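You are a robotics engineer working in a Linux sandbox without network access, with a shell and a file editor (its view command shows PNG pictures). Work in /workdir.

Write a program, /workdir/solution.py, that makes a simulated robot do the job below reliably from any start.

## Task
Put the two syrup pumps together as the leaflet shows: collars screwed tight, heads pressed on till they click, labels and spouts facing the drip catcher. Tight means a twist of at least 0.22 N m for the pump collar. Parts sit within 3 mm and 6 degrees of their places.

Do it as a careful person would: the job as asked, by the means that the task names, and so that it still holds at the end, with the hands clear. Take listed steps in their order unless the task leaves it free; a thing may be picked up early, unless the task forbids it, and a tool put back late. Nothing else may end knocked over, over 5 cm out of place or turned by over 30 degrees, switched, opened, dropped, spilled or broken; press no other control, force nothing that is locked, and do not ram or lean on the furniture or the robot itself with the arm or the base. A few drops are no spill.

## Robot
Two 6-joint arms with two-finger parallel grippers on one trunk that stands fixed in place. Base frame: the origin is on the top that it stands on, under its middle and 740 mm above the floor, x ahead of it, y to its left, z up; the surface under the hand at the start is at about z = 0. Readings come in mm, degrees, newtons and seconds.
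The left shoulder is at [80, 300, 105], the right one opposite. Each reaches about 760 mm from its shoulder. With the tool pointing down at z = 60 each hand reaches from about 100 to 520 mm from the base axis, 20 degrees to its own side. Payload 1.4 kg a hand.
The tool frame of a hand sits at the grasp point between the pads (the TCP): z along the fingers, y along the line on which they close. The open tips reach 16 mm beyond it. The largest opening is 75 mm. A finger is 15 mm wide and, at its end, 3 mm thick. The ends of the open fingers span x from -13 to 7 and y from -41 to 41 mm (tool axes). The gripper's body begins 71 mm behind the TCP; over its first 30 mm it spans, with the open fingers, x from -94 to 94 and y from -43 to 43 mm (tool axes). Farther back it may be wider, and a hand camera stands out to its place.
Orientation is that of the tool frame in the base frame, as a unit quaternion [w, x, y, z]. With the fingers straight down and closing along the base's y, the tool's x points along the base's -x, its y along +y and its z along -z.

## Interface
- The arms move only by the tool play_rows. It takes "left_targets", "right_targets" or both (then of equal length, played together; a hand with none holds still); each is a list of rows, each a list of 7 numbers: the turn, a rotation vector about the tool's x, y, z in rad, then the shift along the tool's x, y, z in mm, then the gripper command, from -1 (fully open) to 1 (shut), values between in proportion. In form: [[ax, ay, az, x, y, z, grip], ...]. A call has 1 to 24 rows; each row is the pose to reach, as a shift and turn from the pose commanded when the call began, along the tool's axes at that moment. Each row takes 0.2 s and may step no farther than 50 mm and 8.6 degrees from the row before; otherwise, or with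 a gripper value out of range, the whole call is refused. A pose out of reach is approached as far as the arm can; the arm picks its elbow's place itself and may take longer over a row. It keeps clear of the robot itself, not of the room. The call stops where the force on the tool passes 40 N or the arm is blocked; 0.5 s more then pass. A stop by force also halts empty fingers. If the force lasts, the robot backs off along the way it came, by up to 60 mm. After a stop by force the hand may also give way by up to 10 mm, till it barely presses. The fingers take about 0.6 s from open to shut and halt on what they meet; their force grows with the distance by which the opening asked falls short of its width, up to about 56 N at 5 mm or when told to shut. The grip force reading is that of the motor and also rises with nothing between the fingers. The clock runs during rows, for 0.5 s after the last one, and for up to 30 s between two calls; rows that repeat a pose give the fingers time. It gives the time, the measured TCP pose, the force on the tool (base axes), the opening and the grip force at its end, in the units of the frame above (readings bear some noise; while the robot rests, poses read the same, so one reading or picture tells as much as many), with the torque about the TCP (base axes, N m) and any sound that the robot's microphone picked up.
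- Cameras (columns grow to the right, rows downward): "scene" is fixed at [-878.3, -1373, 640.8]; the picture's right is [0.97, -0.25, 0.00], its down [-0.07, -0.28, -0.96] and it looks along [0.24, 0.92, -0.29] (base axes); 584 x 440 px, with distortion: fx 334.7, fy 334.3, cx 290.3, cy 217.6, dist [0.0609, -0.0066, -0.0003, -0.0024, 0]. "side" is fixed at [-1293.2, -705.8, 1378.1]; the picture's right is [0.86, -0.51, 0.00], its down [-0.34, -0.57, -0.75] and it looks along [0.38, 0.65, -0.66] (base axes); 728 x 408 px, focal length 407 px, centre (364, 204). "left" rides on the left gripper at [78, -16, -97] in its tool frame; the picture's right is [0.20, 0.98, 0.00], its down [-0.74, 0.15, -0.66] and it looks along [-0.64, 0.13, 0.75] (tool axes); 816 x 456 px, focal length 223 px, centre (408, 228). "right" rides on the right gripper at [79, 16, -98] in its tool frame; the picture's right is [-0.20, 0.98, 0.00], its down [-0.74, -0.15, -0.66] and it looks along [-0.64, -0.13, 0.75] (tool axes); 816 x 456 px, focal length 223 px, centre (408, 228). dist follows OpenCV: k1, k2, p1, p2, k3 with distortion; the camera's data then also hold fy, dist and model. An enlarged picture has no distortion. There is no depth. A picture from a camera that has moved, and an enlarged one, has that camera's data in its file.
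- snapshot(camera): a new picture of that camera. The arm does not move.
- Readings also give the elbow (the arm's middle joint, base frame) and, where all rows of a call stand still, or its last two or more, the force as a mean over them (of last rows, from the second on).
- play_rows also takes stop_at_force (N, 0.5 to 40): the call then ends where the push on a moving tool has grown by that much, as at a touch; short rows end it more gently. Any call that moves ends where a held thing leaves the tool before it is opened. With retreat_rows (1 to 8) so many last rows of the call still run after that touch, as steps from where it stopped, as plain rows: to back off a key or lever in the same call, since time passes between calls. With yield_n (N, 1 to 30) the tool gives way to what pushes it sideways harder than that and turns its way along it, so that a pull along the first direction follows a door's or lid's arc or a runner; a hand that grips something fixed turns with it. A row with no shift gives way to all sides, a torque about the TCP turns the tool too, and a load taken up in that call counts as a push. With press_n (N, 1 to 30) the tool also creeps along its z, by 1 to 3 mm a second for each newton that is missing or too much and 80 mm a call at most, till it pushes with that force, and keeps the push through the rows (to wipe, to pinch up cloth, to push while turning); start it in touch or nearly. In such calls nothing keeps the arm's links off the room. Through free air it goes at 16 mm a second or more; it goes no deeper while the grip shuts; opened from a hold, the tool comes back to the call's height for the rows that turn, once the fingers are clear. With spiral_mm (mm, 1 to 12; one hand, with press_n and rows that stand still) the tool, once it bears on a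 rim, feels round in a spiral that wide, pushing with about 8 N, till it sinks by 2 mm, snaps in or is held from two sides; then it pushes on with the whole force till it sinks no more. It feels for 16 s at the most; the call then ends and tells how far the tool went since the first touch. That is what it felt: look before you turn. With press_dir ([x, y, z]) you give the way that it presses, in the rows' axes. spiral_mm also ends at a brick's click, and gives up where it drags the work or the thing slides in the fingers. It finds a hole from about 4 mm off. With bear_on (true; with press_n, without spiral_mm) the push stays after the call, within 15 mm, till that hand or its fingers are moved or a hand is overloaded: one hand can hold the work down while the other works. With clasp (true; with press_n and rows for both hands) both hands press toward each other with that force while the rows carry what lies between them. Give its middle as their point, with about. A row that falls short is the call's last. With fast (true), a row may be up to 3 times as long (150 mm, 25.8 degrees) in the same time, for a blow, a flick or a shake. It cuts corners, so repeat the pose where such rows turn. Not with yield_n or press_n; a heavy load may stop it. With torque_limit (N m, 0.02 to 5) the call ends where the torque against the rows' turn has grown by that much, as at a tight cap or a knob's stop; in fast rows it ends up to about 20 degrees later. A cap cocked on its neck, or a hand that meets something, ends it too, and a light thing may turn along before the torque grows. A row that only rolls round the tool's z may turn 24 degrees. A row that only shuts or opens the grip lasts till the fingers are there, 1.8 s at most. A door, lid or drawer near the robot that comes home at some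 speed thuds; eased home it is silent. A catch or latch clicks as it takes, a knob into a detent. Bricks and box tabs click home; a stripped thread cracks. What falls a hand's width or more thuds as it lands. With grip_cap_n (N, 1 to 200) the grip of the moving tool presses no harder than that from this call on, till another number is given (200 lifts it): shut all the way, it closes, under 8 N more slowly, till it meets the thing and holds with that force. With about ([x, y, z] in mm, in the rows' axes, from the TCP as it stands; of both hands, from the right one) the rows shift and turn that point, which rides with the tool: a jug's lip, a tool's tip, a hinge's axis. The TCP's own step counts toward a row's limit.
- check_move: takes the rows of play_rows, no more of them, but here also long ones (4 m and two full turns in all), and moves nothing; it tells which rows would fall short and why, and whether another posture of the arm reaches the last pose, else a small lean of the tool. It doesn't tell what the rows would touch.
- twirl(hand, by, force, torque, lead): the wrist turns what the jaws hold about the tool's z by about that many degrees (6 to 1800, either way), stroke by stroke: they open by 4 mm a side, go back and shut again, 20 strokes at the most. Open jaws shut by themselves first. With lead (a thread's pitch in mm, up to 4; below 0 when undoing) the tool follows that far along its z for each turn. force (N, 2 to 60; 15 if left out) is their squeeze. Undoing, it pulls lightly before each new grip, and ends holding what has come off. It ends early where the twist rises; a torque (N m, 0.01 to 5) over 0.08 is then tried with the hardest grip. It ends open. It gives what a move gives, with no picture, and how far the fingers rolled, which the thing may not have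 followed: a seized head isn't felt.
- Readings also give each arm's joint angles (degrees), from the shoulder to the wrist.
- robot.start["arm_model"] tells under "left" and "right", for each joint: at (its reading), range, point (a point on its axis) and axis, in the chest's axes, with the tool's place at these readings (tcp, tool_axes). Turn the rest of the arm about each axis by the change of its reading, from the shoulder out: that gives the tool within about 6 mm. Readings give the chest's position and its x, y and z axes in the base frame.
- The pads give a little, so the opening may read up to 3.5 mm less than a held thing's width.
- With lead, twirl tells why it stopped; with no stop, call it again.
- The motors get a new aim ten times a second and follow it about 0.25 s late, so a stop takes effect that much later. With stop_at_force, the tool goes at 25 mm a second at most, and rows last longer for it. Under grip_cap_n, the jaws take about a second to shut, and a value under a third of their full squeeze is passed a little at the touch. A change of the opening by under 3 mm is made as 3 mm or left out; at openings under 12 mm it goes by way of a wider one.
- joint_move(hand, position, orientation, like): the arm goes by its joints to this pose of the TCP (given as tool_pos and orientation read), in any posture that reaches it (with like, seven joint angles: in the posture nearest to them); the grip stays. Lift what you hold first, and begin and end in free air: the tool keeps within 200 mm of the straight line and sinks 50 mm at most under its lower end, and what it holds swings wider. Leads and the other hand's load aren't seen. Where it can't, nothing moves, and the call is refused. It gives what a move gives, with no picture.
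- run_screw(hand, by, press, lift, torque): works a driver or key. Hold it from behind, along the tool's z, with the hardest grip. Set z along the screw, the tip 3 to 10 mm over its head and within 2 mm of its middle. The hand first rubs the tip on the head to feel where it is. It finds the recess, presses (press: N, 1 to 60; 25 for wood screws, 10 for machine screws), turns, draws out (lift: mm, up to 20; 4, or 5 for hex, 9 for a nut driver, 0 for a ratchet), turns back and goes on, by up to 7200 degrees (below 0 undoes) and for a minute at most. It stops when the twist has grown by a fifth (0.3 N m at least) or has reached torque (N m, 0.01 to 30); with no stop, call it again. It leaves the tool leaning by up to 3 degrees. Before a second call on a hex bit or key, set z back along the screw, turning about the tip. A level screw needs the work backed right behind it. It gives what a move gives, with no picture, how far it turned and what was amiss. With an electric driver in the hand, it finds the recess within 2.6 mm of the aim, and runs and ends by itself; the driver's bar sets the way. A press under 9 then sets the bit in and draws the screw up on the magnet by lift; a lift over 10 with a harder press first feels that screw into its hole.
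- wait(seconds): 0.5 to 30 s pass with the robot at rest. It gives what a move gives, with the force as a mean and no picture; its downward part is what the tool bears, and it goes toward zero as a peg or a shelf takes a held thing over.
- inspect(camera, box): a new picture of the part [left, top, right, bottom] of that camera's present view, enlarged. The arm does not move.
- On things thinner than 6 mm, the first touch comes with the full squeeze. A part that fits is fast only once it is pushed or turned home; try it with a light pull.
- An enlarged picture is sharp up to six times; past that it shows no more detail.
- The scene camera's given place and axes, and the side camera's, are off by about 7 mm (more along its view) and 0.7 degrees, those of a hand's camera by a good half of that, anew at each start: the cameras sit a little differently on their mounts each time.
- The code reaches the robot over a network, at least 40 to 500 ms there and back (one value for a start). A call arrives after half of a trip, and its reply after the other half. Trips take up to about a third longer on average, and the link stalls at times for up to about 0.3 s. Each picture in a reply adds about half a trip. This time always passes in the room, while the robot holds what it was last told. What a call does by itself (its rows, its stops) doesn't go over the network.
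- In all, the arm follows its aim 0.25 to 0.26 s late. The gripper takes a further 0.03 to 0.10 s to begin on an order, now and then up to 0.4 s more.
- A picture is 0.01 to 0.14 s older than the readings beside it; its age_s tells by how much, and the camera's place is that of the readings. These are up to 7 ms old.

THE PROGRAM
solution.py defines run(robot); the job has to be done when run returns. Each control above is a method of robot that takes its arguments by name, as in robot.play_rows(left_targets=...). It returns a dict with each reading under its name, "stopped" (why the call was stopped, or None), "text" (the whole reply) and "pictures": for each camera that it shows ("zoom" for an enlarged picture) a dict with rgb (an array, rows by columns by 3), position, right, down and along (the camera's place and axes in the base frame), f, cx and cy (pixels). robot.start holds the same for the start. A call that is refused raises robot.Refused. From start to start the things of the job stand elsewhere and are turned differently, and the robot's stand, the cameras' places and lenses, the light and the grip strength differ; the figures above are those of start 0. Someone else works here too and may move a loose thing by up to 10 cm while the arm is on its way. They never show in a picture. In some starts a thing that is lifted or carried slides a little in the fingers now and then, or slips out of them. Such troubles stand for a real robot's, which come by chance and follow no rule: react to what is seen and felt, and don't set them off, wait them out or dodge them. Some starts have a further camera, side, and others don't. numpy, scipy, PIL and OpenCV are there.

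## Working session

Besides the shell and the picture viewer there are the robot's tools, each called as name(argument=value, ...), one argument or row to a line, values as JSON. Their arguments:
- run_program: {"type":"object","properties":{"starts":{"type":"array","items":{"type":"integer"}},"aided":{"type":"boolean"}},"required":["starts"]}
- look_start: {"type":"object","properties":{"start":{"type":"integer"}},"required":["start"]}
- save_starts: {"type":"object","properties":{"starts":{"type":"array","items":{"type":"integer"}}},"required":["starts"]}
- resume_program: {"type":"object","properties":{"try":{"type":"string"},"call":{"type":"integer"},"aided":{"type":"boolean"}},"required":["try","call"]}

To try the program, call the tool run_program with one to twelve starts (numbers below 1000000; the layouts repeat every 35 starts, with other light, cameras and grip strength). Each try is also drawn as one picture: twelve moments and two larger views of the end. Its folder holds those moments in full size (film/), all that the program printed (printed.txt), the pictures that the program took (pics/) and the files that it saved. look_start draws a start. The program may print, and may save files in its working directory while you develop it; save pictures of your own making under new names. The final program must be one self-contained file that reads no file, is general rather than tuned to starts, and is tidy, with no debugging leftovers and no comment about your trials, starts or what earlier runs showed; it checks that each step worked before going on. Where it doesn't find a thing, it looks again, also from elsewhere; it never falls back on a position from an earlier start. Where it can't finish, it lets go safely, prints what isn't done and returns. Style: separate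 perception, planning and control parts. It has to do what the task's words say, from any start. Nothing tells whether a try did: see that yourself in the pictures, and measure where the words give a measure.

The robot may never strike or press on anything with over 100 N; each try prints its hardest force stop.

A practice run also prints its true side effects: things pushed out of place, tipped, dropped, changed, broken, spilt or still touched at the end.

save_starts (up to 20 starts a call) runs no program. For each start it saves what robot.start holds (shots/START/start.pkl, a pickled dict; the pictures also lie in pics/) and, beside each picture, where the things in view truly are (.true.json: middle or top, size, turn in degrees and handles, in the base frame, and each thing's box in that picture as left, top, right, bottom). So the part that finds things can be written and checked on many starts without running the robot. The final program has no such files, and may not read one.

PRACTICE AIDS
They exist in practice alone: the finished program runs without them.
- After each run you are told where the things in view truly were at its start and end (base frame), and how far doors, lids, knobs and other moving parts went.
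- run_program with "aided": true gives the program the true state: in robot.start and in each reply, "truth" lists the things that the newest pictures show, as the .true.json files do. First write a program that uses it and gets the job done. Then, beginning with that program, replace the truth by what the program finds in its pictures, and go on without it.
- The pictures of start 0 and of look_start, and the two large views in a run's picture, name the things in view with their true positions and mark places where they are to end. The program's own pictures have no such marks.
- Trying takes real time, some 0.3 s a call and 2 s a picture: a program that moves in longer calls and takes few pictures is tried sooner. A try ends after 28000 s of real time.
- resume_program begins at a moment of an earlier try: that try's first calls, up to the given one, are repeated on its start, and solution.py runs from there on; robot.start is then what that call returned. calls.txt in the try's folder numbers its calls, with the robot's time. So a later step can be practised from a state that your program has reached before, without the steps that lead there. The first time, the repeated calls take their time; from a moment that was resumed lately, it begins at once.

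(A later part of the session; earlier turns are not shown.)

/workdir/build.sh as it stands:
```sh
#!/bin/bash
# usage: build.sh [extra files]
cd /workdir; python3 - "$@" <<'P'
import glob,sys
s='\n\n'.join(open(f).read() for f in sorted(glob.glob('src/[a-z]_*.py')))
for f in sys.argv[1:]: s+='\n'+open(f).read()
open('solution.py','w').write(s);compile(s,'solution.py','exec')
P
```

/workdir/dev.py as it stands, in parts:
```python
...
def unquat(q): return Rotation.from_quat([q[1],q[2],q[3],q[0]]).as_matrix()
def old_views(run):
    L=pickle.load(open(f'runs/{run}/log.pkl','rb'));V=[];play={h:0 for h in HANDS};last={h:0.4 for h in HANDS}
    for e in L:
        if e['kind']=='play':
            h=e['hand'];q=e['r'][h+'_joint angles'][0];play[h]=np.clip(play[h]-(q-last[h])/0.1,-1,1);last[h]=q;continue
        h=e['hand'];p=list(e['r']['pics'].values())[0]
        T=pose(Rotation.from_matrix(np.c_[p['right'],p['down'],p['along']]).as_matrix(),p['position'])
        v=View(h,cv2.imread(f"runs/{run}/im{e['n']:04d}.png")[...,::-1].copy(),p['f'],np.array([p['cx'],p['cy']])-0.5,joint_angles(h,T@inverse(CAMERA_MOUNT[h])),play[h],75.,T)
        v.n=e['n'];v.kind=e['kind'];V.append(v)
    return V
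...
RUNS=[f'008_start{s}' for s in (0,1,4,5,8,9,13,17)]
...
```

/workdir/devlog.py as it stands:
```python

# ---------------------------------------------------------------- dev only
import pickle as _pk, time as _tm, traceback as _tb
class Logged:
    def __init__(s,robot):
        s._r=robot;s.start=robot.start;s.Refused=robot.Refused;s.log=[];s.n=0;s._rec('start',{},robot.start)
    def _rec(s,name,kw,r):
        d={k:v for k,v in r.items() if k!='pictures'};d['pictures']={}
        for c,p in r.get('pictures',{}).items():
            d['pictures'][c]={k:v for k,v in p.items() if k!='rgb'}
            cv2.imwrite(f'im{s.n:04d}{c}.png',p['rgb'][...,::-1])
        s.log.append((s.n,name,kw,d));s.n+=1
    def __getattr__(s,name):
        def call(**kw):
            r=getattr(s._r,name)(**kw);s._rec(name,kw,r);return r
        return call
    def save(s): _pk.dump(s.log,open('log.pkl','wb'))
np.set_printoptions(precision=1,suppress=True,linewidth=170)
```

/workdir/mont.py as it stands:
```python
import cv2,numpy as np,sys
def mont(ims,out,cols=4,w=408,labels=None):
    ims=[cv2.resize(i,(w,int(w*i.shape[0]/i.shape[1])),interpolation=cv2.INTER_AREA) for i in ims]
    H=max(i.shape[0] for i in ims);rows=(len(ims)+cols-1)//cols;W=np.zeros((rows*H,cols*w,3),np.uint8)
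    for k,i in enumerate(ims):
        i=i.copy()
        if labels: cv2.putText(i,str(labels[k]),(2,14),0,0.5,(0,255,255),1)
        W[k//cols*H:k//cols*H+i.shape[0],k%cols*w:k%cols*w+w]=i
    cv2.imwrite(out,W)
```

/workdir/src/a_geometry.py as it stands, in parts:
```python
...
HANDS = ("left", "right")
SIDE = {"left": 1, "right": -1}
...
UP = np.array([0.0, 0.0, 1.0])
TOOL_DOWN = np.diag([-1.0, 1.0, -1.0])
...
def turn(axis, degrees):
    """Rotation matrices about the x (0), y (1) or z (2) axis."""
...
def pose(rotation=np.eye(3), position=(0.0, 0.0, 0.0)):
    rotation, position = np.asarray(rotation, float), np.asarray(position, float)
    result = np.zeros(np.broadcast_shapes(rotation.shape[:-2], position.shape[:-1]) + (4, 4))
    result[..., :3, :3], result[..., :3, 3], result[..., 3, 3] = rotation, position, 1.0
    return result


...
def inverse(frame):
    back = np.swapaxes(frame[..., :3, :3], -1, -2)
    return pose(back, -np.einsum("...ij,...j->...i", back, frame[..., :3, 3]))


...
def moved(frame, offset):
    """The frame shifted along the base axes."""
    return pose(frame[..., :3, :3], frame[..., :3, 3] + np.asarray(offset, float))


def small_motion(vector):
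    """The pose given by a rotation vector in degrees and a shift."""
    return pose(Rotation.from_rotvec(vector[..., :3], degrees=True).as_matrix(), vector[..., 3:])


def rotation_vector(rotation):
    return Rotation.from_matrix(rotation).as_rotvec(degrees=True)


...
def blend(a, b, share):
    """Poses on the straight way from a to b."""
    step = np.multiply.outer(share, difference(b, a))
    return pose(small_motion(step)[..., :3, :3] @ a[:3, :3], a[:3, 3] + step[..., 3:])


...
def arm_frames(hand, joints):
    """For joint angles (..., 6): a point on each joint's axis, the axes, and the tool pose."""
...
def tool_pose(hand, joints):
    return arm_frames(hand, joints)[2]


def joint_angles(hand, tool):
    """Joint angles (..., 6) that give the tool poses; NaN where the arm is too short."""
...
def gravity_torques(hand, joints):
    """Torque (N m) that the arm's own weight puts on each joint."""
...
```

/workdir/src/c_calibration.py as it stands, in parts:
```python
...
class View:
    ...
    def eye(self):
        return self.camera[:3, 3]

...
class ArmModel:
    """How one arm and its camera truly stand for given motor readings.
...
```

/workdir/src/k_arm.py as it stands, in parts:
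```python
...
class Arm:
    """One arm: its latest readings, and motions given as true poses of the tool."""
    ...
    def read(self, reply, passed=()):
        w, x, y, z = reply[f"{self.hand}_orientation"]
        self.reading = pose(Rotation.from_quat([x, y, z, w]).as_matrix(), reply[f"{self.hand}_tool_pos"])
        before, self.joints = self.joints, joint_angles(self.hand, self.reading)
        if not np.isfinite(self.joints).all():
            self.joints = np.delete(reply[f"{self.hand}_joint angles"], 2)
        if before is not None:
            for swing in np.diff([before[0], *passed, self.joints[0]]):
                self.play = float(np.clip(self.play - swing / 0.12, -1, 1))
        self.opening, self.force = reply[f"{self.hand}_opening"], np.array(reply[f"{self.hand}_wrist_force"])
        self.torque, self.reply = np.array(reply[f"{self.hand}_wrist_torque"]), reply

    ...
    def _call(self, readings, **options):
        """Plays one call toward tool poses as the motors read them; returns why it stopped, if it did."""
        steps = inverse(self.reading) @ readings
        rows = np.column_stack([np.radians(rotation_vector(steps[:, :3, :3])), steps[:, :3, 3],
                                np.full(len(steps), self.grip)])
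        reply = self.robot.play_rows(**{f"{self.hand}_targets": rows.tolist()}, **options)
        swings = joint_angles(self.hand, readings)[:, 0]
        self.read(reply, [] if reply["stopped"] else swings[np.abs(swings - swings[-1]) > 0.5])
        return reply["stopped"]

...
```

View /workdir/pics/a.png

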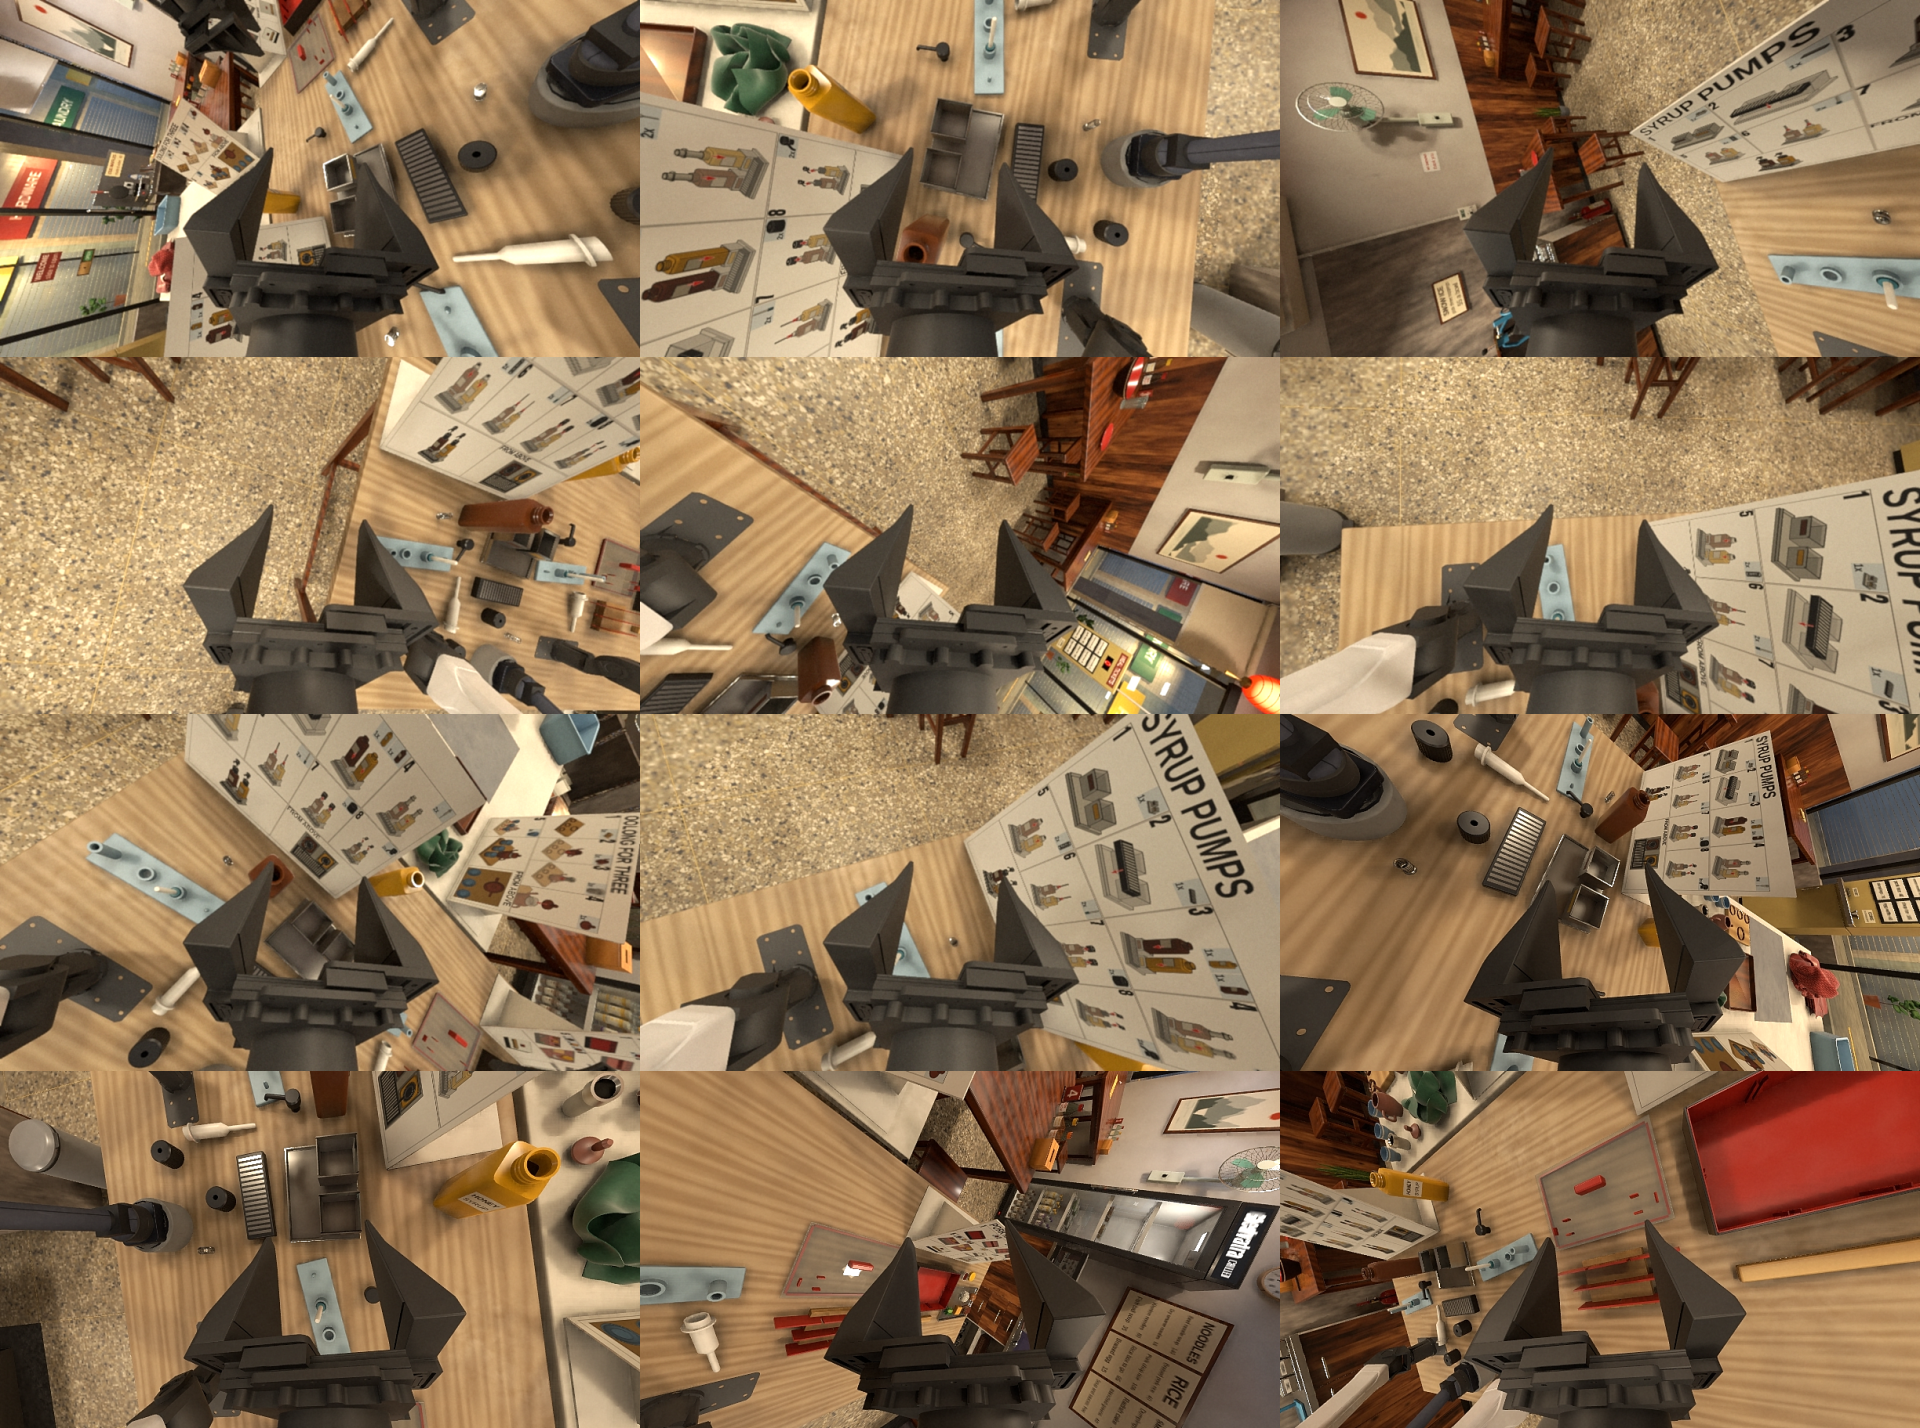

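```bash
cd /workdir && cat > t.py <<'E'
exec(open('dev.py').read())
D=[]
for run in RUNS:
    L=pickle.load(open(f'runs/{run}/log.pkl','rb'))
    rd=lambda r,h:pose(unquat(r[h+'_orientation']),r[h+'_tool_pos'])
    aim={h:rd(L[0][3],h) for h in HANDS}
    for n,name,kw,r in L[1:]:
        if name!='play_rows': continue
        h='left' if 'left_targets' in kw else 'right';rows=np.array(kw[h+'_targets'])
        P=aim[h]@small_motion(np.c_[np.degrees(rows[:,:3]),rows[:,3:6]]);aim[h]=P[-1]
        Q=joint_angles(h,P);q=joint_angles(h,rd(r,h))
        if len(Q)>3: D.append(np.r_[q-Q[-1],Q[-1]-Q[-3],gravity_torques(h,q),RUNS.index(run),SIDE[h],np.delete(r[h+'_joint angles'],2)-q])
D=np.array(D);D=D[np.isfinite(D).all(1)]
for j in range(6):
    e,v,g=D[:,j],D[:,6+j],D[:,12+j];m=np.abs(v)>0.5
    A=np.c_[np.ones(len(e)),np.sign(v),g][m];c=np.linalg.lstsq(A,e[m],rcond=None)[0]
    print(j+1,'std %.2f'%e.std(),'coef',c,'res %.2f'%(e[m]-A@c).std(),'per run',np.array([np.median((e*np.sign(v))[m&(D[:,18]==k)]) for k in range(8)]),'%.3f'%D[:,20+j].std())
print(L[5][3]['text'])
E
python3 t.py
```

```text
1 std 0.45 coef [ 0.03 -0.19  0.  ] res 0.43 per run [-0.12 -0.18 -0.07 -0.18 -0.2  -0.3  -0.21 -0.13] 0.081
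2 std 0.50 coef [-0.01 -0.27  0.  ] res 0.43 per run [-0.27 -0.28 -0.26 -0.26 -0.28 -0.3  -0.24 -0.14] 0.083
3 std 0.77 coef [-0.17 -0.35  0.03] res 0.76 per run [-0.39 -0.34 -0.39 -0.41 -0.24 -0.26 -0.43 -0.15] 0.134
4 std 0.53 coef [ 0.03 -0.37  0.05] res 0.42 per run [-0.22 -0.38 -0.33 -0.35 -0.57 -0.68 -0.1  -0.43] 0.102
5 std 0.47 coef [ 0.04 -0.3  -0.01] res 0.44 per run [-0.25 -0.32 -0.31 -0.29 -0.27 -0.25 -0.27 -0.3 ] 0.104
6 std 0.40 coef [-0.07 -0.21  4.2 ] res 0.27 per run [-0.46 -0.3  -0.21 -0.3  -0.5  -0.11 -0.36 -0.33] 0.073
time: 10.8
left_tool_pos: [309.9, 82.6, 218.5]
left_orientation: [-0.233, -0.63, 0.676, -0.303]
left_wrist_force: [-4.4, -1.6, -3.3]
left_wrist_torque: [-0.01, -0.05, 0.02]
left_opening: 74.9
left_finger_force: 0.2
left_joint angles: [15.9, -9.8, 0.0, 111.3, 58.5, 48.9, 109.5]
left_elbow: [36.0, 307.1, 364.9]
right_tool_pos: [347.0, -299.8, 234.2]
right_orientation: [0.214, -0.001, 0.977, 0.0]
right_wrist_force: [1.6, 0.5, 0.9]
right_wrist_torque: [-0.03, 0.06, -0.01]
right_opening: 74.9
right_finger_force: 0.0
right_joint angles: [0.1, -5.1, 0.0, 84.8, 75.7, 90.0, 0.0]
right_elbow: [55.9, -300.0, 367.9]
left joints allow a turn about the tool's z of: [240.0, 0.0]
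chest position: [0.0, -0.0, 105.0]
chest axes: [[1.0, 0.0, 0.0], [0.0, 1.0, 0.0], [0.0, 0.0, 1.0]]
```

```bash
cd /workdir && cat >> t.py <<'E'
for k in (0,3):
  for d in D[D[:,18]==k][:24]: print(d[:6],np.sign(d[6:12]).astype(int)*(np.abs(d[6:12])>.2))
E
python3 t.py | tail -44; grep -n "allow a turn" -r runs/008_start0/calls.txt | head -3; head -5 runs/008_start0/calls.txt | cut -c1-300
```

```text
[-0.38  0.08  0.58 -0.52 -0.36 -0.18] [ 0 -1  0  0  0  0]
[ 0.09  0.28  0.14  0.05 -0.19  0.13] [ 0 -1  1 -1  0  0]
[-0.48  0.16 -0.39  0.91 -0.1  -0.69] [ 1 -1  1 -1 -1  1]
[ 0.11 -0.22  0.35 -0.22 -0.24 -0.46] [-1  1 -1  1  1  1]
[ 0.5  -0.96  1.46 -0.9  -0.23  0.04] [-1  1 -1  1  1  0]
[ 0.25 -0.26 -0.13 -0.4   0.47  0.63] [-1  1  1 -1 -1  0]
[-0.12  0.35  0.16  0.07 -0.22  0.19] [ 1 -1 -1  0  1 -1]
[0.21 0.27 0.06 0.13 0.09 0.63] [ 1 -1 -1  0  1 -1]
[ 0.1   0.17 -0.61  0.25 -0.39  0.06] [1 1 1 1 1 0]
[-0.01 -0.16  0.39  0.32  0.02  0.29] [ 1  1 -1 -1  0  1]
[ 0.19 -0.42  0.13  0.02  0.46  0.68] [-1  1  1 -1  0 -1]
[-0.39  0.29 -0.08  0.37  0.42 -0.45] [-1 -1 -1 -1 -1  1]
[-0.27  0.12 -0.26  0.6   0.34 -0.47] [ 1 -1  1 -1 -1  1]
[-0.04 -0.22  0.32 -0.12 -0.26 -0.51] [-1  1 -1  1  1  1]
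[ 0.17 -2.02  3.53 -1.89 -0.09  0.15] [-1  1 -1  1  1  0]
[-0.11  0.37 -0.5   0.7   0.29 -0.61] [-1  0  1 -1 -1  0]
[-0.14  0.36  0.43 -0.39 -0.34  0.48] [ 1 -1 -1  0  1 -1]
[ 0.2  -0.01  0.8  -0.39 -0.02  0.43] [ 1 -1 -1  0  1 -1]
[-0.3  -0.26 -0.5   0.34 -0.3   0.3 ] [1 1 1 1 1 0]
[-0.17 -0.62  0.78  0.11 -0.33 -0.06] [ 1  1 -1 -1  0  1]
[ 0.27 -0.6  -0.4   0.21 -0.24 -0.13] [-1  1  1  0  0 -1]
[-0.37  0.6   0.26 -0.13 -0.6  -0.24] [-1 -1 -1 -1 -1  1]
[ 0.15  0.18 -0.   -0.03  0.09  0.25] [ 0 -1  1 -1  0  0]
[ 0.35  0.41 -0.05  0.23  0.23  0.18] [ 0 -1  1 -1  0  0]
[-0.24  0.58 -0.84  0.74  0.71 -0.56] [ 1 -1  1 -1 -1  1]
[ 0.08 -0.26  0.46 -0.29 -0.28 -0.17] [-1  1 -1  1  1  1]
[ 0.23  0.01 -0.06 -0.37  0.03  0.05] [-1  1 -1  1  1  0]
[ 0.19 -0.34 -0.28  0.1   0.48  0.02] [-1  1  1 -1 -1  0]
[-0.44  0.21  0.17  0.07 -0.49  0.24] [ 1 -1 -1  0  1 -1]
[-0.26  0.45 -0.22  0.25 -0.46  0.47] [ 1 -1 -1  0  1 -1]
[ 0.07 -0.03 -0.43  0.22 -0.11  0.27] [1 1 1 1 1 0]
[-0.27 -0.18  0.41  0.14 -0.38 -0.05] [ 1  1 -1 -1  0  1]
[ 0.28 -0.55  0.05 -0.09 -0.23  0.01] [-1  1  1 -1  0 -1]
[-0.32  0.04  0.53  0.1  -0.34 -0.35] [-1 -1 -1 -1 -1  1]
[-0.19  0.38 -0.61  0.69  0.58 -0.45] [ 1 -1  1 -1 -1  1]
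[ 0.14 -0.27  0.4  -0.33 -0.29 -0.28] [-1  1 -1  1  1  1]
[ 0.04 -0.85  1.39 -0.95 -0.24 -0.2 ] [-1  1 -1  1  1  0]
[ 0.18  0.16 -0.54  0.37  0.5  -0.1 ] [-1  0  1 -1 -1  0]
[ 0.02  0.25 -0.02  0.11 -0.04  0.41] [ 1 -1 -1  0  1 -1]
[ 0.12  0.28 -0.35  0.14 -0.07  0.42] [ 1 -1 -1  0  1 -1]
[ 0.18 -0.09 -0.44  0.46 -0.25  0.51] [1 1 1 1 1 0]
[-0.06  0.1  -0.3   0.47 -0.13  0.08] [ 1  1 -1 -1  0  1]
[ 0.38 -0.02 -0.03  0.12 -0.22  0.09] [-1  1  1 -1  0 -1]
[ 1.66  0.39  0.04  0.64  1.61 -0.3 ] [-1 -1 -1 -1 -1  1]
1 1.9 s play_rows
2 3.4 s play_rows
3 6.7 s play_rows
4 6.7 s snapshot
5 8.9 s play_rows
```

```bash
cd /workdir && cat > t.py <<'E'
exec(open('dev.py').read())
L=pickle.load(open('runs/007_start1/log.pkl','rb'))
n=0
for e in L:
    if e['kind']=='zoom' and n<4:
        n+=1;p=list(e['r']['pics'].values())[0];print({k:v for k,v in e.items() if k!='r'},{k:v for k,v in p.items() if k in('f','cx','cy')},cv2.imread(f"runs/007_start1/im{e['n']:04d}.png").shape)
L=pickle.load(open('runs/008_start0/log.pkl','rb'));print(L[5][3].keys());print(L[0][3]['truth'][:2]);print(L[4][3].keys())
E
python3 t.py; grep -n inspect exp1.py; ls pics/*.png old; grep -rl leaflet shots/0/pics | head -2
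```

```text
{'n': 5, 'kind': 'zoom', 'last': {'stopped': None, 'text': "time: 7.4\nleft_tool_pos: [355.6, 254.1, 397.9]\nleft_orientation: [0.439, 0.75, 0.459, 0.184]\nleft_wrist_force: [0.4, 0.0, -1.1]\nleft_wrist_torque: [0.01, 0.03, 0.02]\nleft_opening: 74.9\nleft_finger_force: 0.1\nleft_joint angles: [0.6, -19.3, 0.0, 75.3, 72.7, 61.1, -102.4]\nleft_elbow: [-7.0, 301.0, 353.9]\nright_tool_pos: [331.9, -298.8, 219.1]\nright_orientation: [0.173, -0.001, 0.985, 0.0]\nright_wrist_force: [1.2, -0.9, 1.1]\nright_wrist_torque: [0.04, -0.02, -0.01]\nright_opening: 74.9\nright_finger_force: 0.1\nright_joint angles: [0.2, -5.1, 0.0, 87.4, 77.7, 90.0, 0.1]\nright_elbow: [57.1, -300.0, 367.9]\nleft joints allow a turn about the tool's z of: [10.0, -230.0]\nchest position: [-0.1, -0.0, 105.0]\nchest axes: [[1.0, 0.0, 0.0], [0.0, 1.0, 0.0], [0.0, 0.0, 1.0]]", 'time': 7.4, 'left_tool_pos': [355.6, 254.1, 397.9], 'left_orientation': [0.439, 0.75, 0.459, 0.184], 'left_wrist_force': [0.4, 0.0, -1.1], 'left_wrist_torque': [0.01, 0.03, 0.02], 'left_opening': 74.9, 'left_finger_force': 0.1, 'left_joint angles': [0.6, -19.3, 0.0, 75.3, 72.7, 61.1, -102.4], 'left_elbow': [-7.0, 301.0, 353.9], 'right_tool_pos': [331.9, -298.8, 219.1], 'right_orientation': [0.173, -0.001, 0.985, 0.0], 'right_wrist_force': [1.2, -0.9, 1.1], 'right_wrist_torque': [0.04, -0.02, -0.01], 'right_opening': 74.9, 'right_finger_force': 0.1, 'right_joint angles': [0.2, -5.1, 0.0, 87.4, 77.7, 90.0, 0.1], 'right_elbow': [57.1, -300.0, 367.9], "left joints allow a turn about the tool's z of": [10.0, -230.0], 'chest position': [-0.1, -0.0, 105.0], 'chest axes': [[1.0, 0.0, 0.0], [0.0, 1.0, 0.0], [0.0, 0.0, 1.0]]}, 'cmd': {'left': array([[  0.52,   0.51,   0.68, 354.63],
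       [  0.84,  -0.2 ,  -0.5 , 253.76],
       [ -0.12,   0.84,  -0.54, 401.79],
       [  0.  ,   0.  ,   0.  ,   1.  ]]), 'right': array([[  -0.94,   -0.  ,    0.34,  330.  ],
       [   0.  ,    1.  ,    0.  , -300.  ],
       [  -0.34,    0.  ,   -0.94,  220.  ],
       [   0.  ,    0.  ,    0.  ,    1.  ]])}, 'hand': 'left'} {'f': 806.9, 'cx': 1476.6, 'cy': 796.2} (456, 816, 3)
{'n': 6, 'kind': 'zoom', 'last': {'stopped': None, 'text': "time: 7.4\nleft_tool_pos: [355.6, 254.1, 397.9]\nleft_orientation: [0.439, 0.75, 0.459, 0.184]\nleft_wrist_force: [0.4, 0.0, -1.1]\nleft_wrist_torque: [0.01, 0.03, 0.02]\nleft_opening: 74.9\nleft_finger_force: 0.1\nleft_joint angles: [0.6, -19.3, 0.0, 75.3, 72.7, 61.1, -102.4]\nleft_elbow: [-7.0, 301.0, 353.9]\nright_tool_pos: [331.9, -298.8, 219.1]\nright_orientation: [0.173, -0.001, 0.985, 0.0]\nright_wrist_force: [1.2, -0.9, 1.1]\nright_wrist_torque: [0.04, -0.02, -0.01]\nright_opening: 74.9\nright_finger_force: 0.1\nright_joint angles: [0.2, -5.1, 0.0, 87.4, 77.7, 90.0, 0.1]\nright_elbow: [57.1, -300.0, 367.9]\nleft joints allow a turn about the tool's z of: [10.0, -230.0]\nchest position: [-0.1, -0.0, 105.0]\nchest axes: [[1.0, 0.0, 0.0], [0.0, 1.0, 0.0], [0.0, 0.0, 1.0]]", 'time': 7.4, 'left_tool_pos': [355.6, 254.1, 397.9], 'left_orientation': [0.439, 0.75, 0.459, 0.184], 'left_wrist_force': [0.4, 0.0, -1.1], 'left_wrist_torque': [0.01, 0.03, 0.02], 'left_opening': 74.9, 'left_finger_force': 0.1, 'left_joint angles': [0.6, -19.3, 0.0, 75.3, 72.7, 61.1, -102.4], 'left_elbow': [-7.0, 301.0, 353.9], 'right_tool_pos': [331.9, -298.8, 219.1], 'right_orientation': [0.173, -0.001, 0.985, 0.0], 'right_wrist_force': [1.2, -0.9, 1.1], 'right_wrist_torque': [0.04, -0.02, -0.01], 'right_opening': 74.9, 'right_finger_force': 0.1, 'right_joint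 angles': [0.2, -5.1, 0.0, 87.4, 77.7, 90.0, 0.1], 'right_elbow': [57.1, -300.0, 367.9], "left joints allow a turn about the tool's z of": [10.0, -230.0], 'chest position': [-0.1, -0.0, 105.0], 'chest axes': [[1.0, 0.0, 0.0], [0.0, 1.0, 0.0], [0.0, 0.0, 1.0]]}, 'cmd': {'left': array([[  0.52,   0.51,   0.68, 354.63],
       [  0.84,  -0.2 ,  -0.5 , 253.76],
       [ -0.12,   0.84,  -0.54, 401.79],
       [  0.  ,   0.  ,   0.  ,   1.  ]]), 'right': array([[  -0.94,   -0.  ,    0.34,  330.  ],
       [   0.  ,    1.  ,    0.  , -300.  ],
       [  -0.34,    0.  ,   -0.94,  220.  ],
       [   0.  ,    0.  ,    0.  ,    1.  ]])}, 'hand': 'left'} {'f': 639.4, 'cx': 1170.1, 'cy': 240.9} (456, 816, 3)
{'n': 9, 'kind': 'zoom', 'last': {'stopped': None, 'text': "time: 11.1\nleft_tool_pos: [383.0, 224.0, 224.3]\nleft_orientation: [-0.082, 0.808, 0.424, 0.4]\nleft_wrist_force: [-0.2, 0.6, 0.8]\nleft_wrist_torque: [0.01, 0.05, -0.03]\nleft_opening: 74.9\nleft_finger_force: 0.1\nleft_joint angles: [40.4, -1.5, 0.0, 103.5, 66.6, 137.1, -89.2]\nleft_elbow: [70.0, 291.0, 368.7]\nright_tool_pos: [331.9, -298.8, 219.1]\nright_orientation: [0.173, -0.001, 0.985, 0.0]\nright_wrist_force: [0.8, 0.0, 1.2]\nright_wrist_torque: [0.02, 0.0, 0.0]\nright_opening: 74.9\nright_finger_force: 0.0\nright_joint angles: [0.2, -5.1, 0.0, 87.4, 77.7, 90.0, 0.1]\nright_elbow: [57.1, -300.0, 367.9]\nleft joints allow a turn about the tool's z of: [20.0, -220.0]\nchest position: [-0.1, -0.0, 105.0]\nchest axes: [[1.0, 0.0, 0.0], [0.0, 1.0, 0.0], [0.0, 0.0, 1.0]]", 'time': 11.1, 'left_tool_pos': [383.0, 224.0, 224.3], 'left_orientation': [-0.082, 0.808, 0.424, 0.4], 'left_wrist_force': [-0.2, 0.6, 0.8], 'left_wrist_torque': [0.01, 0.05, -0.03], 'left_opening': 74.9, 'left_finger_force': 0.1, 'left_joint angles':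 [40.4, -1.5, 0.0, 103.5, 66.6, 137.1, -89.2], 'left_elbow': [70.0, 291.0, 368.7], 'right_tool_pos': [331.9, -298.8, 219.1], 'right_orientation': [0.173, -0.001, 0.985, 0.0], 'right_wrist_force': [0.8, 0.0, 1.2], 'right_wrist_torque': [0.02, 0.0, 0.0], 'right_opening': 74.9, 'right_finger_force': 0.0, 'right_joint angles': [0.2, -5.1, 0.0, 87.4, 77.7, 90.0, 0.1], 'right_elbow': [57.1, -300.0, 367.9], "left joints allow a turn about the tool's z of": [20.0, -220.0], 'chest position': [-0.1, -0.0, 105.0], 'chest axes': [[1.0, 0.0, 0.0], [0.0, 1.0, 0.0], [0.0, 0.0, 1.0]]}, 'cmd': {'left': array([[  0.32,   0.75,   0.58, 382.89],
       [  0.62,  -0.63,   0.48, 223.1 ],
       [  0.72,   0.2 ,  -0.66, 223.19],
       [  0.  ,   0.  ,   0.  ,   1.  ]]), 'right': array([[  -0.94,   -0.  ,    0.34,  330.  ],
       [   0.  ,    1.  ,    0.  , -300.  ],
       [  -0.34,    0.  ,   -0.94,  220.  ],
       [   0.  ,    0.  ,    0.  ,    1.  ]])}, 'hand': 'left'} {'f': 884.1, 'cx': 1425.1, 'cy': 297.4} (456, 816, 3)
{'n': 12, 'kind': 'zoom', 'last': {'stopped': None, 'text': "time: 14.8\nleft_tool_pos: [380.6, 159.2, 204.9]\nleft_orientation: [0.287, 0.553, 0.778, -0.085]\nleft_wrist_force: [-1.7, -0.6, -1.6]\nleft_wrist_torque: [0.05, 0.03, 0.01]\nleft_opening: 74.9\nleft_finger_force: 0.0\nleft_joint angles: [20.5, -2.6, 0.0, 92.6, 59.4, 72.7, -45.6]\nleft_elbow: [66.8, 297.2, 369.0]\nright_tool_pos: [331.9, -298.8, 219.1]\nright_orientation: [0.173, -0.001, 0.985, 0.0]\nright_wrist_force: [0.6, 0.0, 0.8]\nright_wrist_torque: [0.03, 0.03, 0.03]\nright_opening: 74.9\nright_finger_force: 0.1\nright_joint angles: [0.2, -5.1, 0.0, 87.4, 77.7, 90.0, 0.1]\nright_elbow: [57.1, -300.0, 367.9]\nleft joints allow a turn about the tool's z of: [70.0, -170.0]\nchest position: [-0.1, -0.0, 105.0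]\nchest axes: [[1.0, 0.0, 0.0], [0.0, 1.0, 0.0], [0.0, 0.0, 1.0]]", 'time': 14.8, 'left_tool_pos': [380.6, 159.2, 204.9], 'left_orientation': [0.287, 0.553, 0.778, -0.085], 'left_wrist_force': [-1.7, -0.6, -1.6], 'left_wrist_torque': [0.05, 0.03, 0.01], 'left_opening': 74.9, 'left_finger_force': 0.0, 'left_joint angles': [20.5, -2.6, 0.0, 92.6, 59.4, 72.7, -45.6], 'left_elbow': [66.8, 297.2, 369.0], 'right_tool_pos': [331.9, -298.8, 219.1], 'right_orientation': [0.173, -0.001, 0.985, 0.0], 'right_wrist_force': [0.6, 0.0, 0.8], 'right_wrist_torque': [0.03, 0.03, 0.03], 'right_opening': 74.9, 'right_finger_force': 0.1, 'right_joint angles': [0.2, -5.1, 0.0, 87.4, 77.7, 90.0, 0.1], 'right_elbow': [57.1, -300.0, 367.9], "left joints allow a turn about the tool's z of": [70.0, -170.0], 'chest position': [-0.1, -0.0, 105.0], 'chest axes': [[1.0, 0.0, 0.0], [0.0, 1.0, 0.0], [0.0, 0.0, 1.0]]}, 'cmd': {'left': array([[ -0.22,   0.9 ,   0.36, 382.2 ],
       [  0.8 ,   0.38,  -0.46, 159.44],
       [ -0.55,   0.19,  -0.81, 208.18],
       [  0.  ,   0.  ,   0.  ,   1.  ]]), 'right': array([[  -0.94,   -0.  ,    0.34,  330.  ],
       [   0.  ,    1.  ,    0.  , -300.  ],
       [  -0.34,    0.  ,   -0.94,  220.  ],
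       [   0.  ,    0.  ,    0.  ,    1.  ]])}, 'hand': 'left'} {'f': 808.6, 'cx': 493.2, 'cy': 826.9} (456, 816, 3)
dict_keys(['stopped', 'text', 'time', 'left_tool_pos', 'left_orientation', 'left_wrist_force', 'left_wrist_torque', 'left_opening', 'left_finger_force', 'left_joint angles', 'left_elbow', 'right_tool_pos', 'right_orientation', 'right_wrist_force', 'right_wrist_torque', 'right_opening', 'right_finger_force', 'right_joint angles', 'right_elbow', "left joints allow a turn about the tool's z of", 'chest position', 'chest axes', 'truth', 'pictures'])
[{'name': 'syrup stand', 'centre': [319.0, 16.0, 24.0], 'size': [176.0, 132.0, 48.0], 'yaw': -95.0, 'tilt': 0, 'foot_top_z': [0.0, 48.0]}, {'name': 'drip catcher', 'centre': [195.0, 30.0, 9.0], 'size': [160.0, 54.0, 17.0], 'yaw': -90.0, 'tilt': 0, 'foot_top_z': [0.0, 17.0]}]
dict_keys(['stopped', 'text', 'taken', 'truth', 'pictures'])
pics/a.png
pics/b.png
pics/m0.png
pics/m1.png
pics/mask_left.png
pics/mask_right.png

old:
exp_base.py
kin.py
shots/0/pics/000_side.true.json
shots/0/pics/000_scene.true.json
```

```bash
cd /workdir && cat > t.py <<'E'
exec(open('dev.py').read())
from scipy.optimize import least_squares
def torques(h,q,F,T):
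    p,a,t=arm_frames(h,q);return (a*(np.cross(t[:3,3]-p,F)/1000+T)).sum(1)
rd=lambda r,h:pose(unquat(r[h+'_orientation']),r[h+'_tool_pos'])
for run in RUNS[:5]:
  L=pickle.load(open(f'runs/{run}/log.pkl','rb'))
  for h in HANDS:
    aim=np.eye(4);D=[]
    for n,name,kw,r in L[1:]:
        if name!='play_rows' or h+'_targets' not in kw: continue
        rows=np.array(kw[h+'_targets']);aim=aim@small_motion(np.r_[np.degrees(rows[-1,:3]),rows[-1,3:6]])
        q=joint_angles(h,rd(r,h))
        if q[2]>40: D.append((aim,q,torques(h,q,np.array(r[h+'_wrist_force']),np.array(r[h+'_wrist_torque']))))
    A=np.array([d[0] for d in D]);Q=np.array([d[1] for d in D]);T=np.array([d[2] for d in D]);S=rd(L[0][3],h)
    def res(x): return (joint_angles(h,S@small_motion(x[:6])@A)-Q-T*x[6:]).ravel()
    s=least_squares(res,np.r_[np.zeros(6),.7,.7,.7,3,3,3],loss='soft_l1',f_scale=.1);print(run,h,s.x,'res',s.fun.reshape(-1,6).std(0),'T',T.std(0))
E
python3 t.py
```

```text
008_start0 left [ 0.11  0.05  0.16  0.72 -0.75  0.16 -0.06 -0.2  -0.05 -0.08 -0.33 -2.35] res [0.27 0.23 0.33 0.42 0.46 0.52] T [0.39 0.48 0.89 0.5  0.15 0.1 ]
008_start0 right [ 0.01  0.14 -0.09  0.95 -0.41  0.71 -0.21 -0.4  -0.29  0.2   0.2  -1.23] res [0.17 0.25 0.39 0.3  0.24 0.38] T [0.5  0.41 0.78 0.46 0.2  0.09]
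008_start1 left [-0.19 -0.05  0.09  0.01  0.25 -0.75 -0.24 -0.05 -0.24 -0.06 -1.16 -1.38] res [0.28 0.35 0.46 0.43 0.4  0.3 ] T [0.34 0.35 0.62 0.38 0.21 0.08]
008_start1 right [-0.01  0.18 -0.14  0.64  0.37  0.43 -0.17  0.07 -0.19 -0.22 -0.68 -0.27] res [0.24 0.25 0.37 0.39 0.18 0.37] T [0.48 0.36 0.79 0.5  0.17 0.1 ]
008_start4 left [-0.54  0.07 -0.06  1.41  1.73 -3.76 -0.1  -0.4  -0.5  -0.01  2.39 -1.33] res [0.42 0.34 0.3  0.48 0.52 0.36] T [0.66 0.27 0.81 0.48 0.22 0.13]
008_start4 right [ 0.09  0.07 -0.08  0.51 -0.19  0.6  -0.12 -0.01 -0.14 -0.19  0.62 -2.69] res [0.52 0.37 0.43 0.44 0.38 0.53] T [0.42 0.4  0.87 0.53 0.21 0.1 ]
008_start5 left [ 0.04  0.    0.05 -0.1  -0.3  -0.46 -0.67 -0.18 -0.81 -0.17  1.38 -1.39] res [0.16 0.3  0.27 0.26 0.38 0.33] T [0.3  0.27 0.39 0.23 0.13 0.07]
008_start5 right [ 0.14  0.06 -0.1   0.31  0.27 -0.66 -0.14  0.15 -0.11 -0.1  -0.65 -0.46] res [0.3  0.18 0.33 0.26 0.41 0.28] T [0.44 0.29 0.8  0.48 0.14 0.08]
008_start8 left [-0.01 -0.23  0.07 -0.8   1.21 -1.2  -0.27 -0.44 -0.17  0.5   0.71 -0.83] res [0.24 0.32 0.47 0.27 0.31 0.45] T [0.55 0.37 0.82 0.42 0.21 0.11]
008_start8 right [-0.    0.25 -0.03  0.69 -0.14 -0.05  0.09  0.1  -0.13  0.42 -0.31 -2.08] res [0.34 0.26 0.59 0.59 0.38 0.54] T [0.52 0.33 0.71 0.41 0.16 0.1 ]
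```

```bash
cd /workdir && cat > exp3.py <<'E'
def run(robot):
    R=Logged(robot);h='right';a=Arm(R,ArmModel(h));rng=np.random.default_rng(1)
    aim=[a.reading.copy()]
    def raw(poses,grip=1,**o):
        s=inverse(aim[0])@np.array(poses);rows=np.c_[np.radians(rotation_vector(s[:,:3,:3])),s[:,:3,3],np.full(len(s),grip)]
        r=R.play_rows(right_targets=rows.tolist(),**o);aim[0]=poses[-1];a.read(r);return r
    def to(T,n=1,hold=0,**o): return raw(list(blend(aim[0],T,np.arange(1,n+1)/n))+[T]*hold,**o)
    try:
        P=pose(turn(1,-30)@TOOL_DOWN,(410,-320,70));to(P,8,3,grip_cap_n=20)
        to(P);to(P,1,4)
        for k in range(8): to(moved(P,(0.7*(k+1),0,0)))
        for k in range(6): to(moved(P,(5.6,0.7*(k+1),0)))
        for k in range(14): to(moved(P,rng.normal(size=3)*5),2,k%2)
        q=joint_angles(h,P)
        for k in range(5):
            q1=q+rng.normal(size=6)*.5
            raw(list(tool_pose(h,q1+np.outer([1,1,-.8,-.8,.6,.6,-.45,-.45,.3,.3,-.15,-.15,0],[.6,.7,.9,1,.9,.9]))))
        P=moved(P,(0,0,-45));to(P,3)
        for k in range(10):
            r=to(moved(P,(0,0,-3*(k+1))))
            if r['stopped'] or a.force[2]>25: break
        to(moved(P,(0,0,5)),3)
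        to(moved(P,(0,0,-30)),6,stop_at_force=5);to(aim[0]);to(moved(aim[0],(0,0,20)),2)
        d=(aim[0][:3,:3].T@-UP).tolist()
        to(moved(aim[0],(0,0,-15)),2)
        to(aim[0],1,5,press_n=10,press_dir=d);to(aim[0]);to(aim[0],1,5,press_n=25,press_dir=d);to(aim[0]);to(moved(aim[0],(0,0,40)),3)
    finally: R.save()
E
./build.sh devlog.py exp3.py
```

```text
(no output)
```

run_program(
  starts=[0,35],
  aided=true,
)

```text
start 0: the program ran to its end; ended at 67 s after 57 calls; force stops 0; side effects: none; picture: runs/009_start0/film.png
truly, at the start (base frame, mm): syrup stand middle [319.0, 16.0, 24.0], turned -95.0 degrees; drip catcher middle [195.0, 30.0, 9.0], turned -90.0 degrees; brown sugar jar middle [358.0, 180.0, 67.0], turned 85.0 degrees; pump barrel middle [145.0, 167.0, 11.0], turned -90.0 degrees; pump spring middle [339.0, 267.0, 15.0], turned 7.0 degrees; honey jar middle [545.0, -31.0, 67.0], turned -38.0 degrees; pump barrel middle [187.0, -313.0, 11.0], turned 109.0 degrees; pump plunger middle [290.0, -187.0, 46.0], turned -83.0 degrees; pump collar middle [30.0, 138.0, 16.0], turned 128.0 degrees; pump head middle [270.0, 194.0, 14.0], turned -111.0 degrees; pump collar middle [127.0, 34.0, 16.0], turned -169.0 degrees; pump head middle [404.0, -179.0, 14.0], turned 84.0 degrees; leaflet middle [532.0, 250.0, 133.0], turned -89.0 degrees; parts drainer middle [294.0, -215.0, 24.0], turned -83.0 degrees; parts drainer middle [235.0, 313.0, 24.0], turned -84.0 degrees; rice box cover middle [363.0, -500.0, 18.0], turned -90.0 degrees
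truly, at the end (base frame, mm): syrup stand middle [319.0, 16.0, 24.0], turned -95.0 degrees; drip catcher middle [195.0, 30.0, 9.0], turned -90.0 degrees; brown sugar jar middle [358.0, 180.0, 67.0], turned 85.0 degrees; pump barrel middle [145.0, 167.0, 11.0], turned -90.0 degrees; pump spring middle [339.0, 267.0, 15.0], turned 7.0 degrees; honey jar middle [545.0, -31.0, 67.0], turned -38.0 degrees; pump barrel middle [187.0, -313.0, 11.0], turned 109.0 degrees; pump plunger middle [290.0, -187.0, 46.0], turned -83.0 degrees; pump collar middle [30.0, 138.0, 16.0], turned 128.0 degrees; pump head middle [270.0, 194.0, 14.0], turned -111.0 degrees; pump collar middle [127.0, 34.0, 16.0], turned -169.0 degrees; pump head middle [404.0, -179.0, 14.0], turned 84.0 degrees; leaflet middle [532.0, 250.0, 133.0], turned -89.0 degrees; parts drainer middle [294.0, -215.0, 24.0], turned -83.0 degrees; rice box cover middle [363.0, -500.0, 18.0], turned -90.0 degrees; parts drainer middle [235.0, 313.0, 24.0], turned -84.0 degrees

start 35: the program ran to its end; ended at 75 s after 57 calls; force stops 0; side effects: none; picture: runs/009_start35/film.png
truly, at the start (base frame, mm): syrup stand middle [319.0, 16.0, 24.0], turned -95.0 degrees; drip catcher middle [195.0, 30.0, 9.0], turned -90.0 degrees; brown sugar jar middle [358.0, 180.0, 67.0], turned 85.0 degrees; pump barrel middle [145.0, 167.0, 11.0], turned -90.0 degrees; pump spring middle [339.0, 267.0, 15.0], turned 7.0 degrees; honey jar middle [545.0, -31.0, 67.0], turned -38.0 degrees; pump barrel middle [187.0, -313.0, 11.0], turned 109.0 degrees; pump plunger middle [290.0, -187.0, 46.0], turned -83.0 degrees; pump collar middle [30.0, 138.0, 16.0], turned 128.0 degrees; pump head middle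 [270.0, 194.0, 14.0], turned -111.0 degrees; pump collar middle [127.0, 34.0, 16.0], turned -169.0 degrees; pump head middle [404.0, -179.0, 14.0], turned 84.0 degrees; leaflet middle [532.0, 250.0, 133.0], turned -89.0 degrees; parts drainer middle [294.0, -215.0, 24.0], turned -83.0 degrees; parts drainer middle [235.0, 313.0, 24.0], turned -84.0 degrees; rice box cover middle [363.0, -500.0, 18.0], turned -90.0 degrees
truly, at the end (base frame, mm): syrup stand middle [319.0, 16.0, 24.0], turned -95.0 degrees; drip catcher middle [195.0, 30.0, 9.0], turned -90.0 degrees; brown sugar jar middle [358.0, 180.0, 67.0], turned 85.0 degrees; pump barrel middle [145.0, 167.0, 11.0], turned -90.0 degrees; pump spring middle [339.0, 267.0, 15.0], turned 7.0 degrees; honey jar middle [545.0, -31.0, 67.0], turned -38.0 degrees; pump barrel middle [187.0, -313.0, 11.0], turned 109.0 degrees; pump plunger middle [290.0, -187.0, 46.0], turned -83.0 degrees; pump collar middle [30.0, 138.0, 16.0], turned 128.0 degrees; pump head middle [270.0, 194.0, 14.0], turned -111.0 degrees; pump collar middle [127.0, 34.0, 16.0], turned -169.0 degrees; pump head middle [404.0, -179.0, 14.0], turned 84.0 degrees; leaflet middle [532.0, 250.0, 133.0], turned -89.0 degrees; parts drainer middle [294.0, -215.0, 24.0], turned -83.0 degrees; rice box cover middle [363.0, -500.0, 18.0], turned -90.0 degrees; parts drainer middle [235.0, 313.0, 24.0], turned -84.0 degrees
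```

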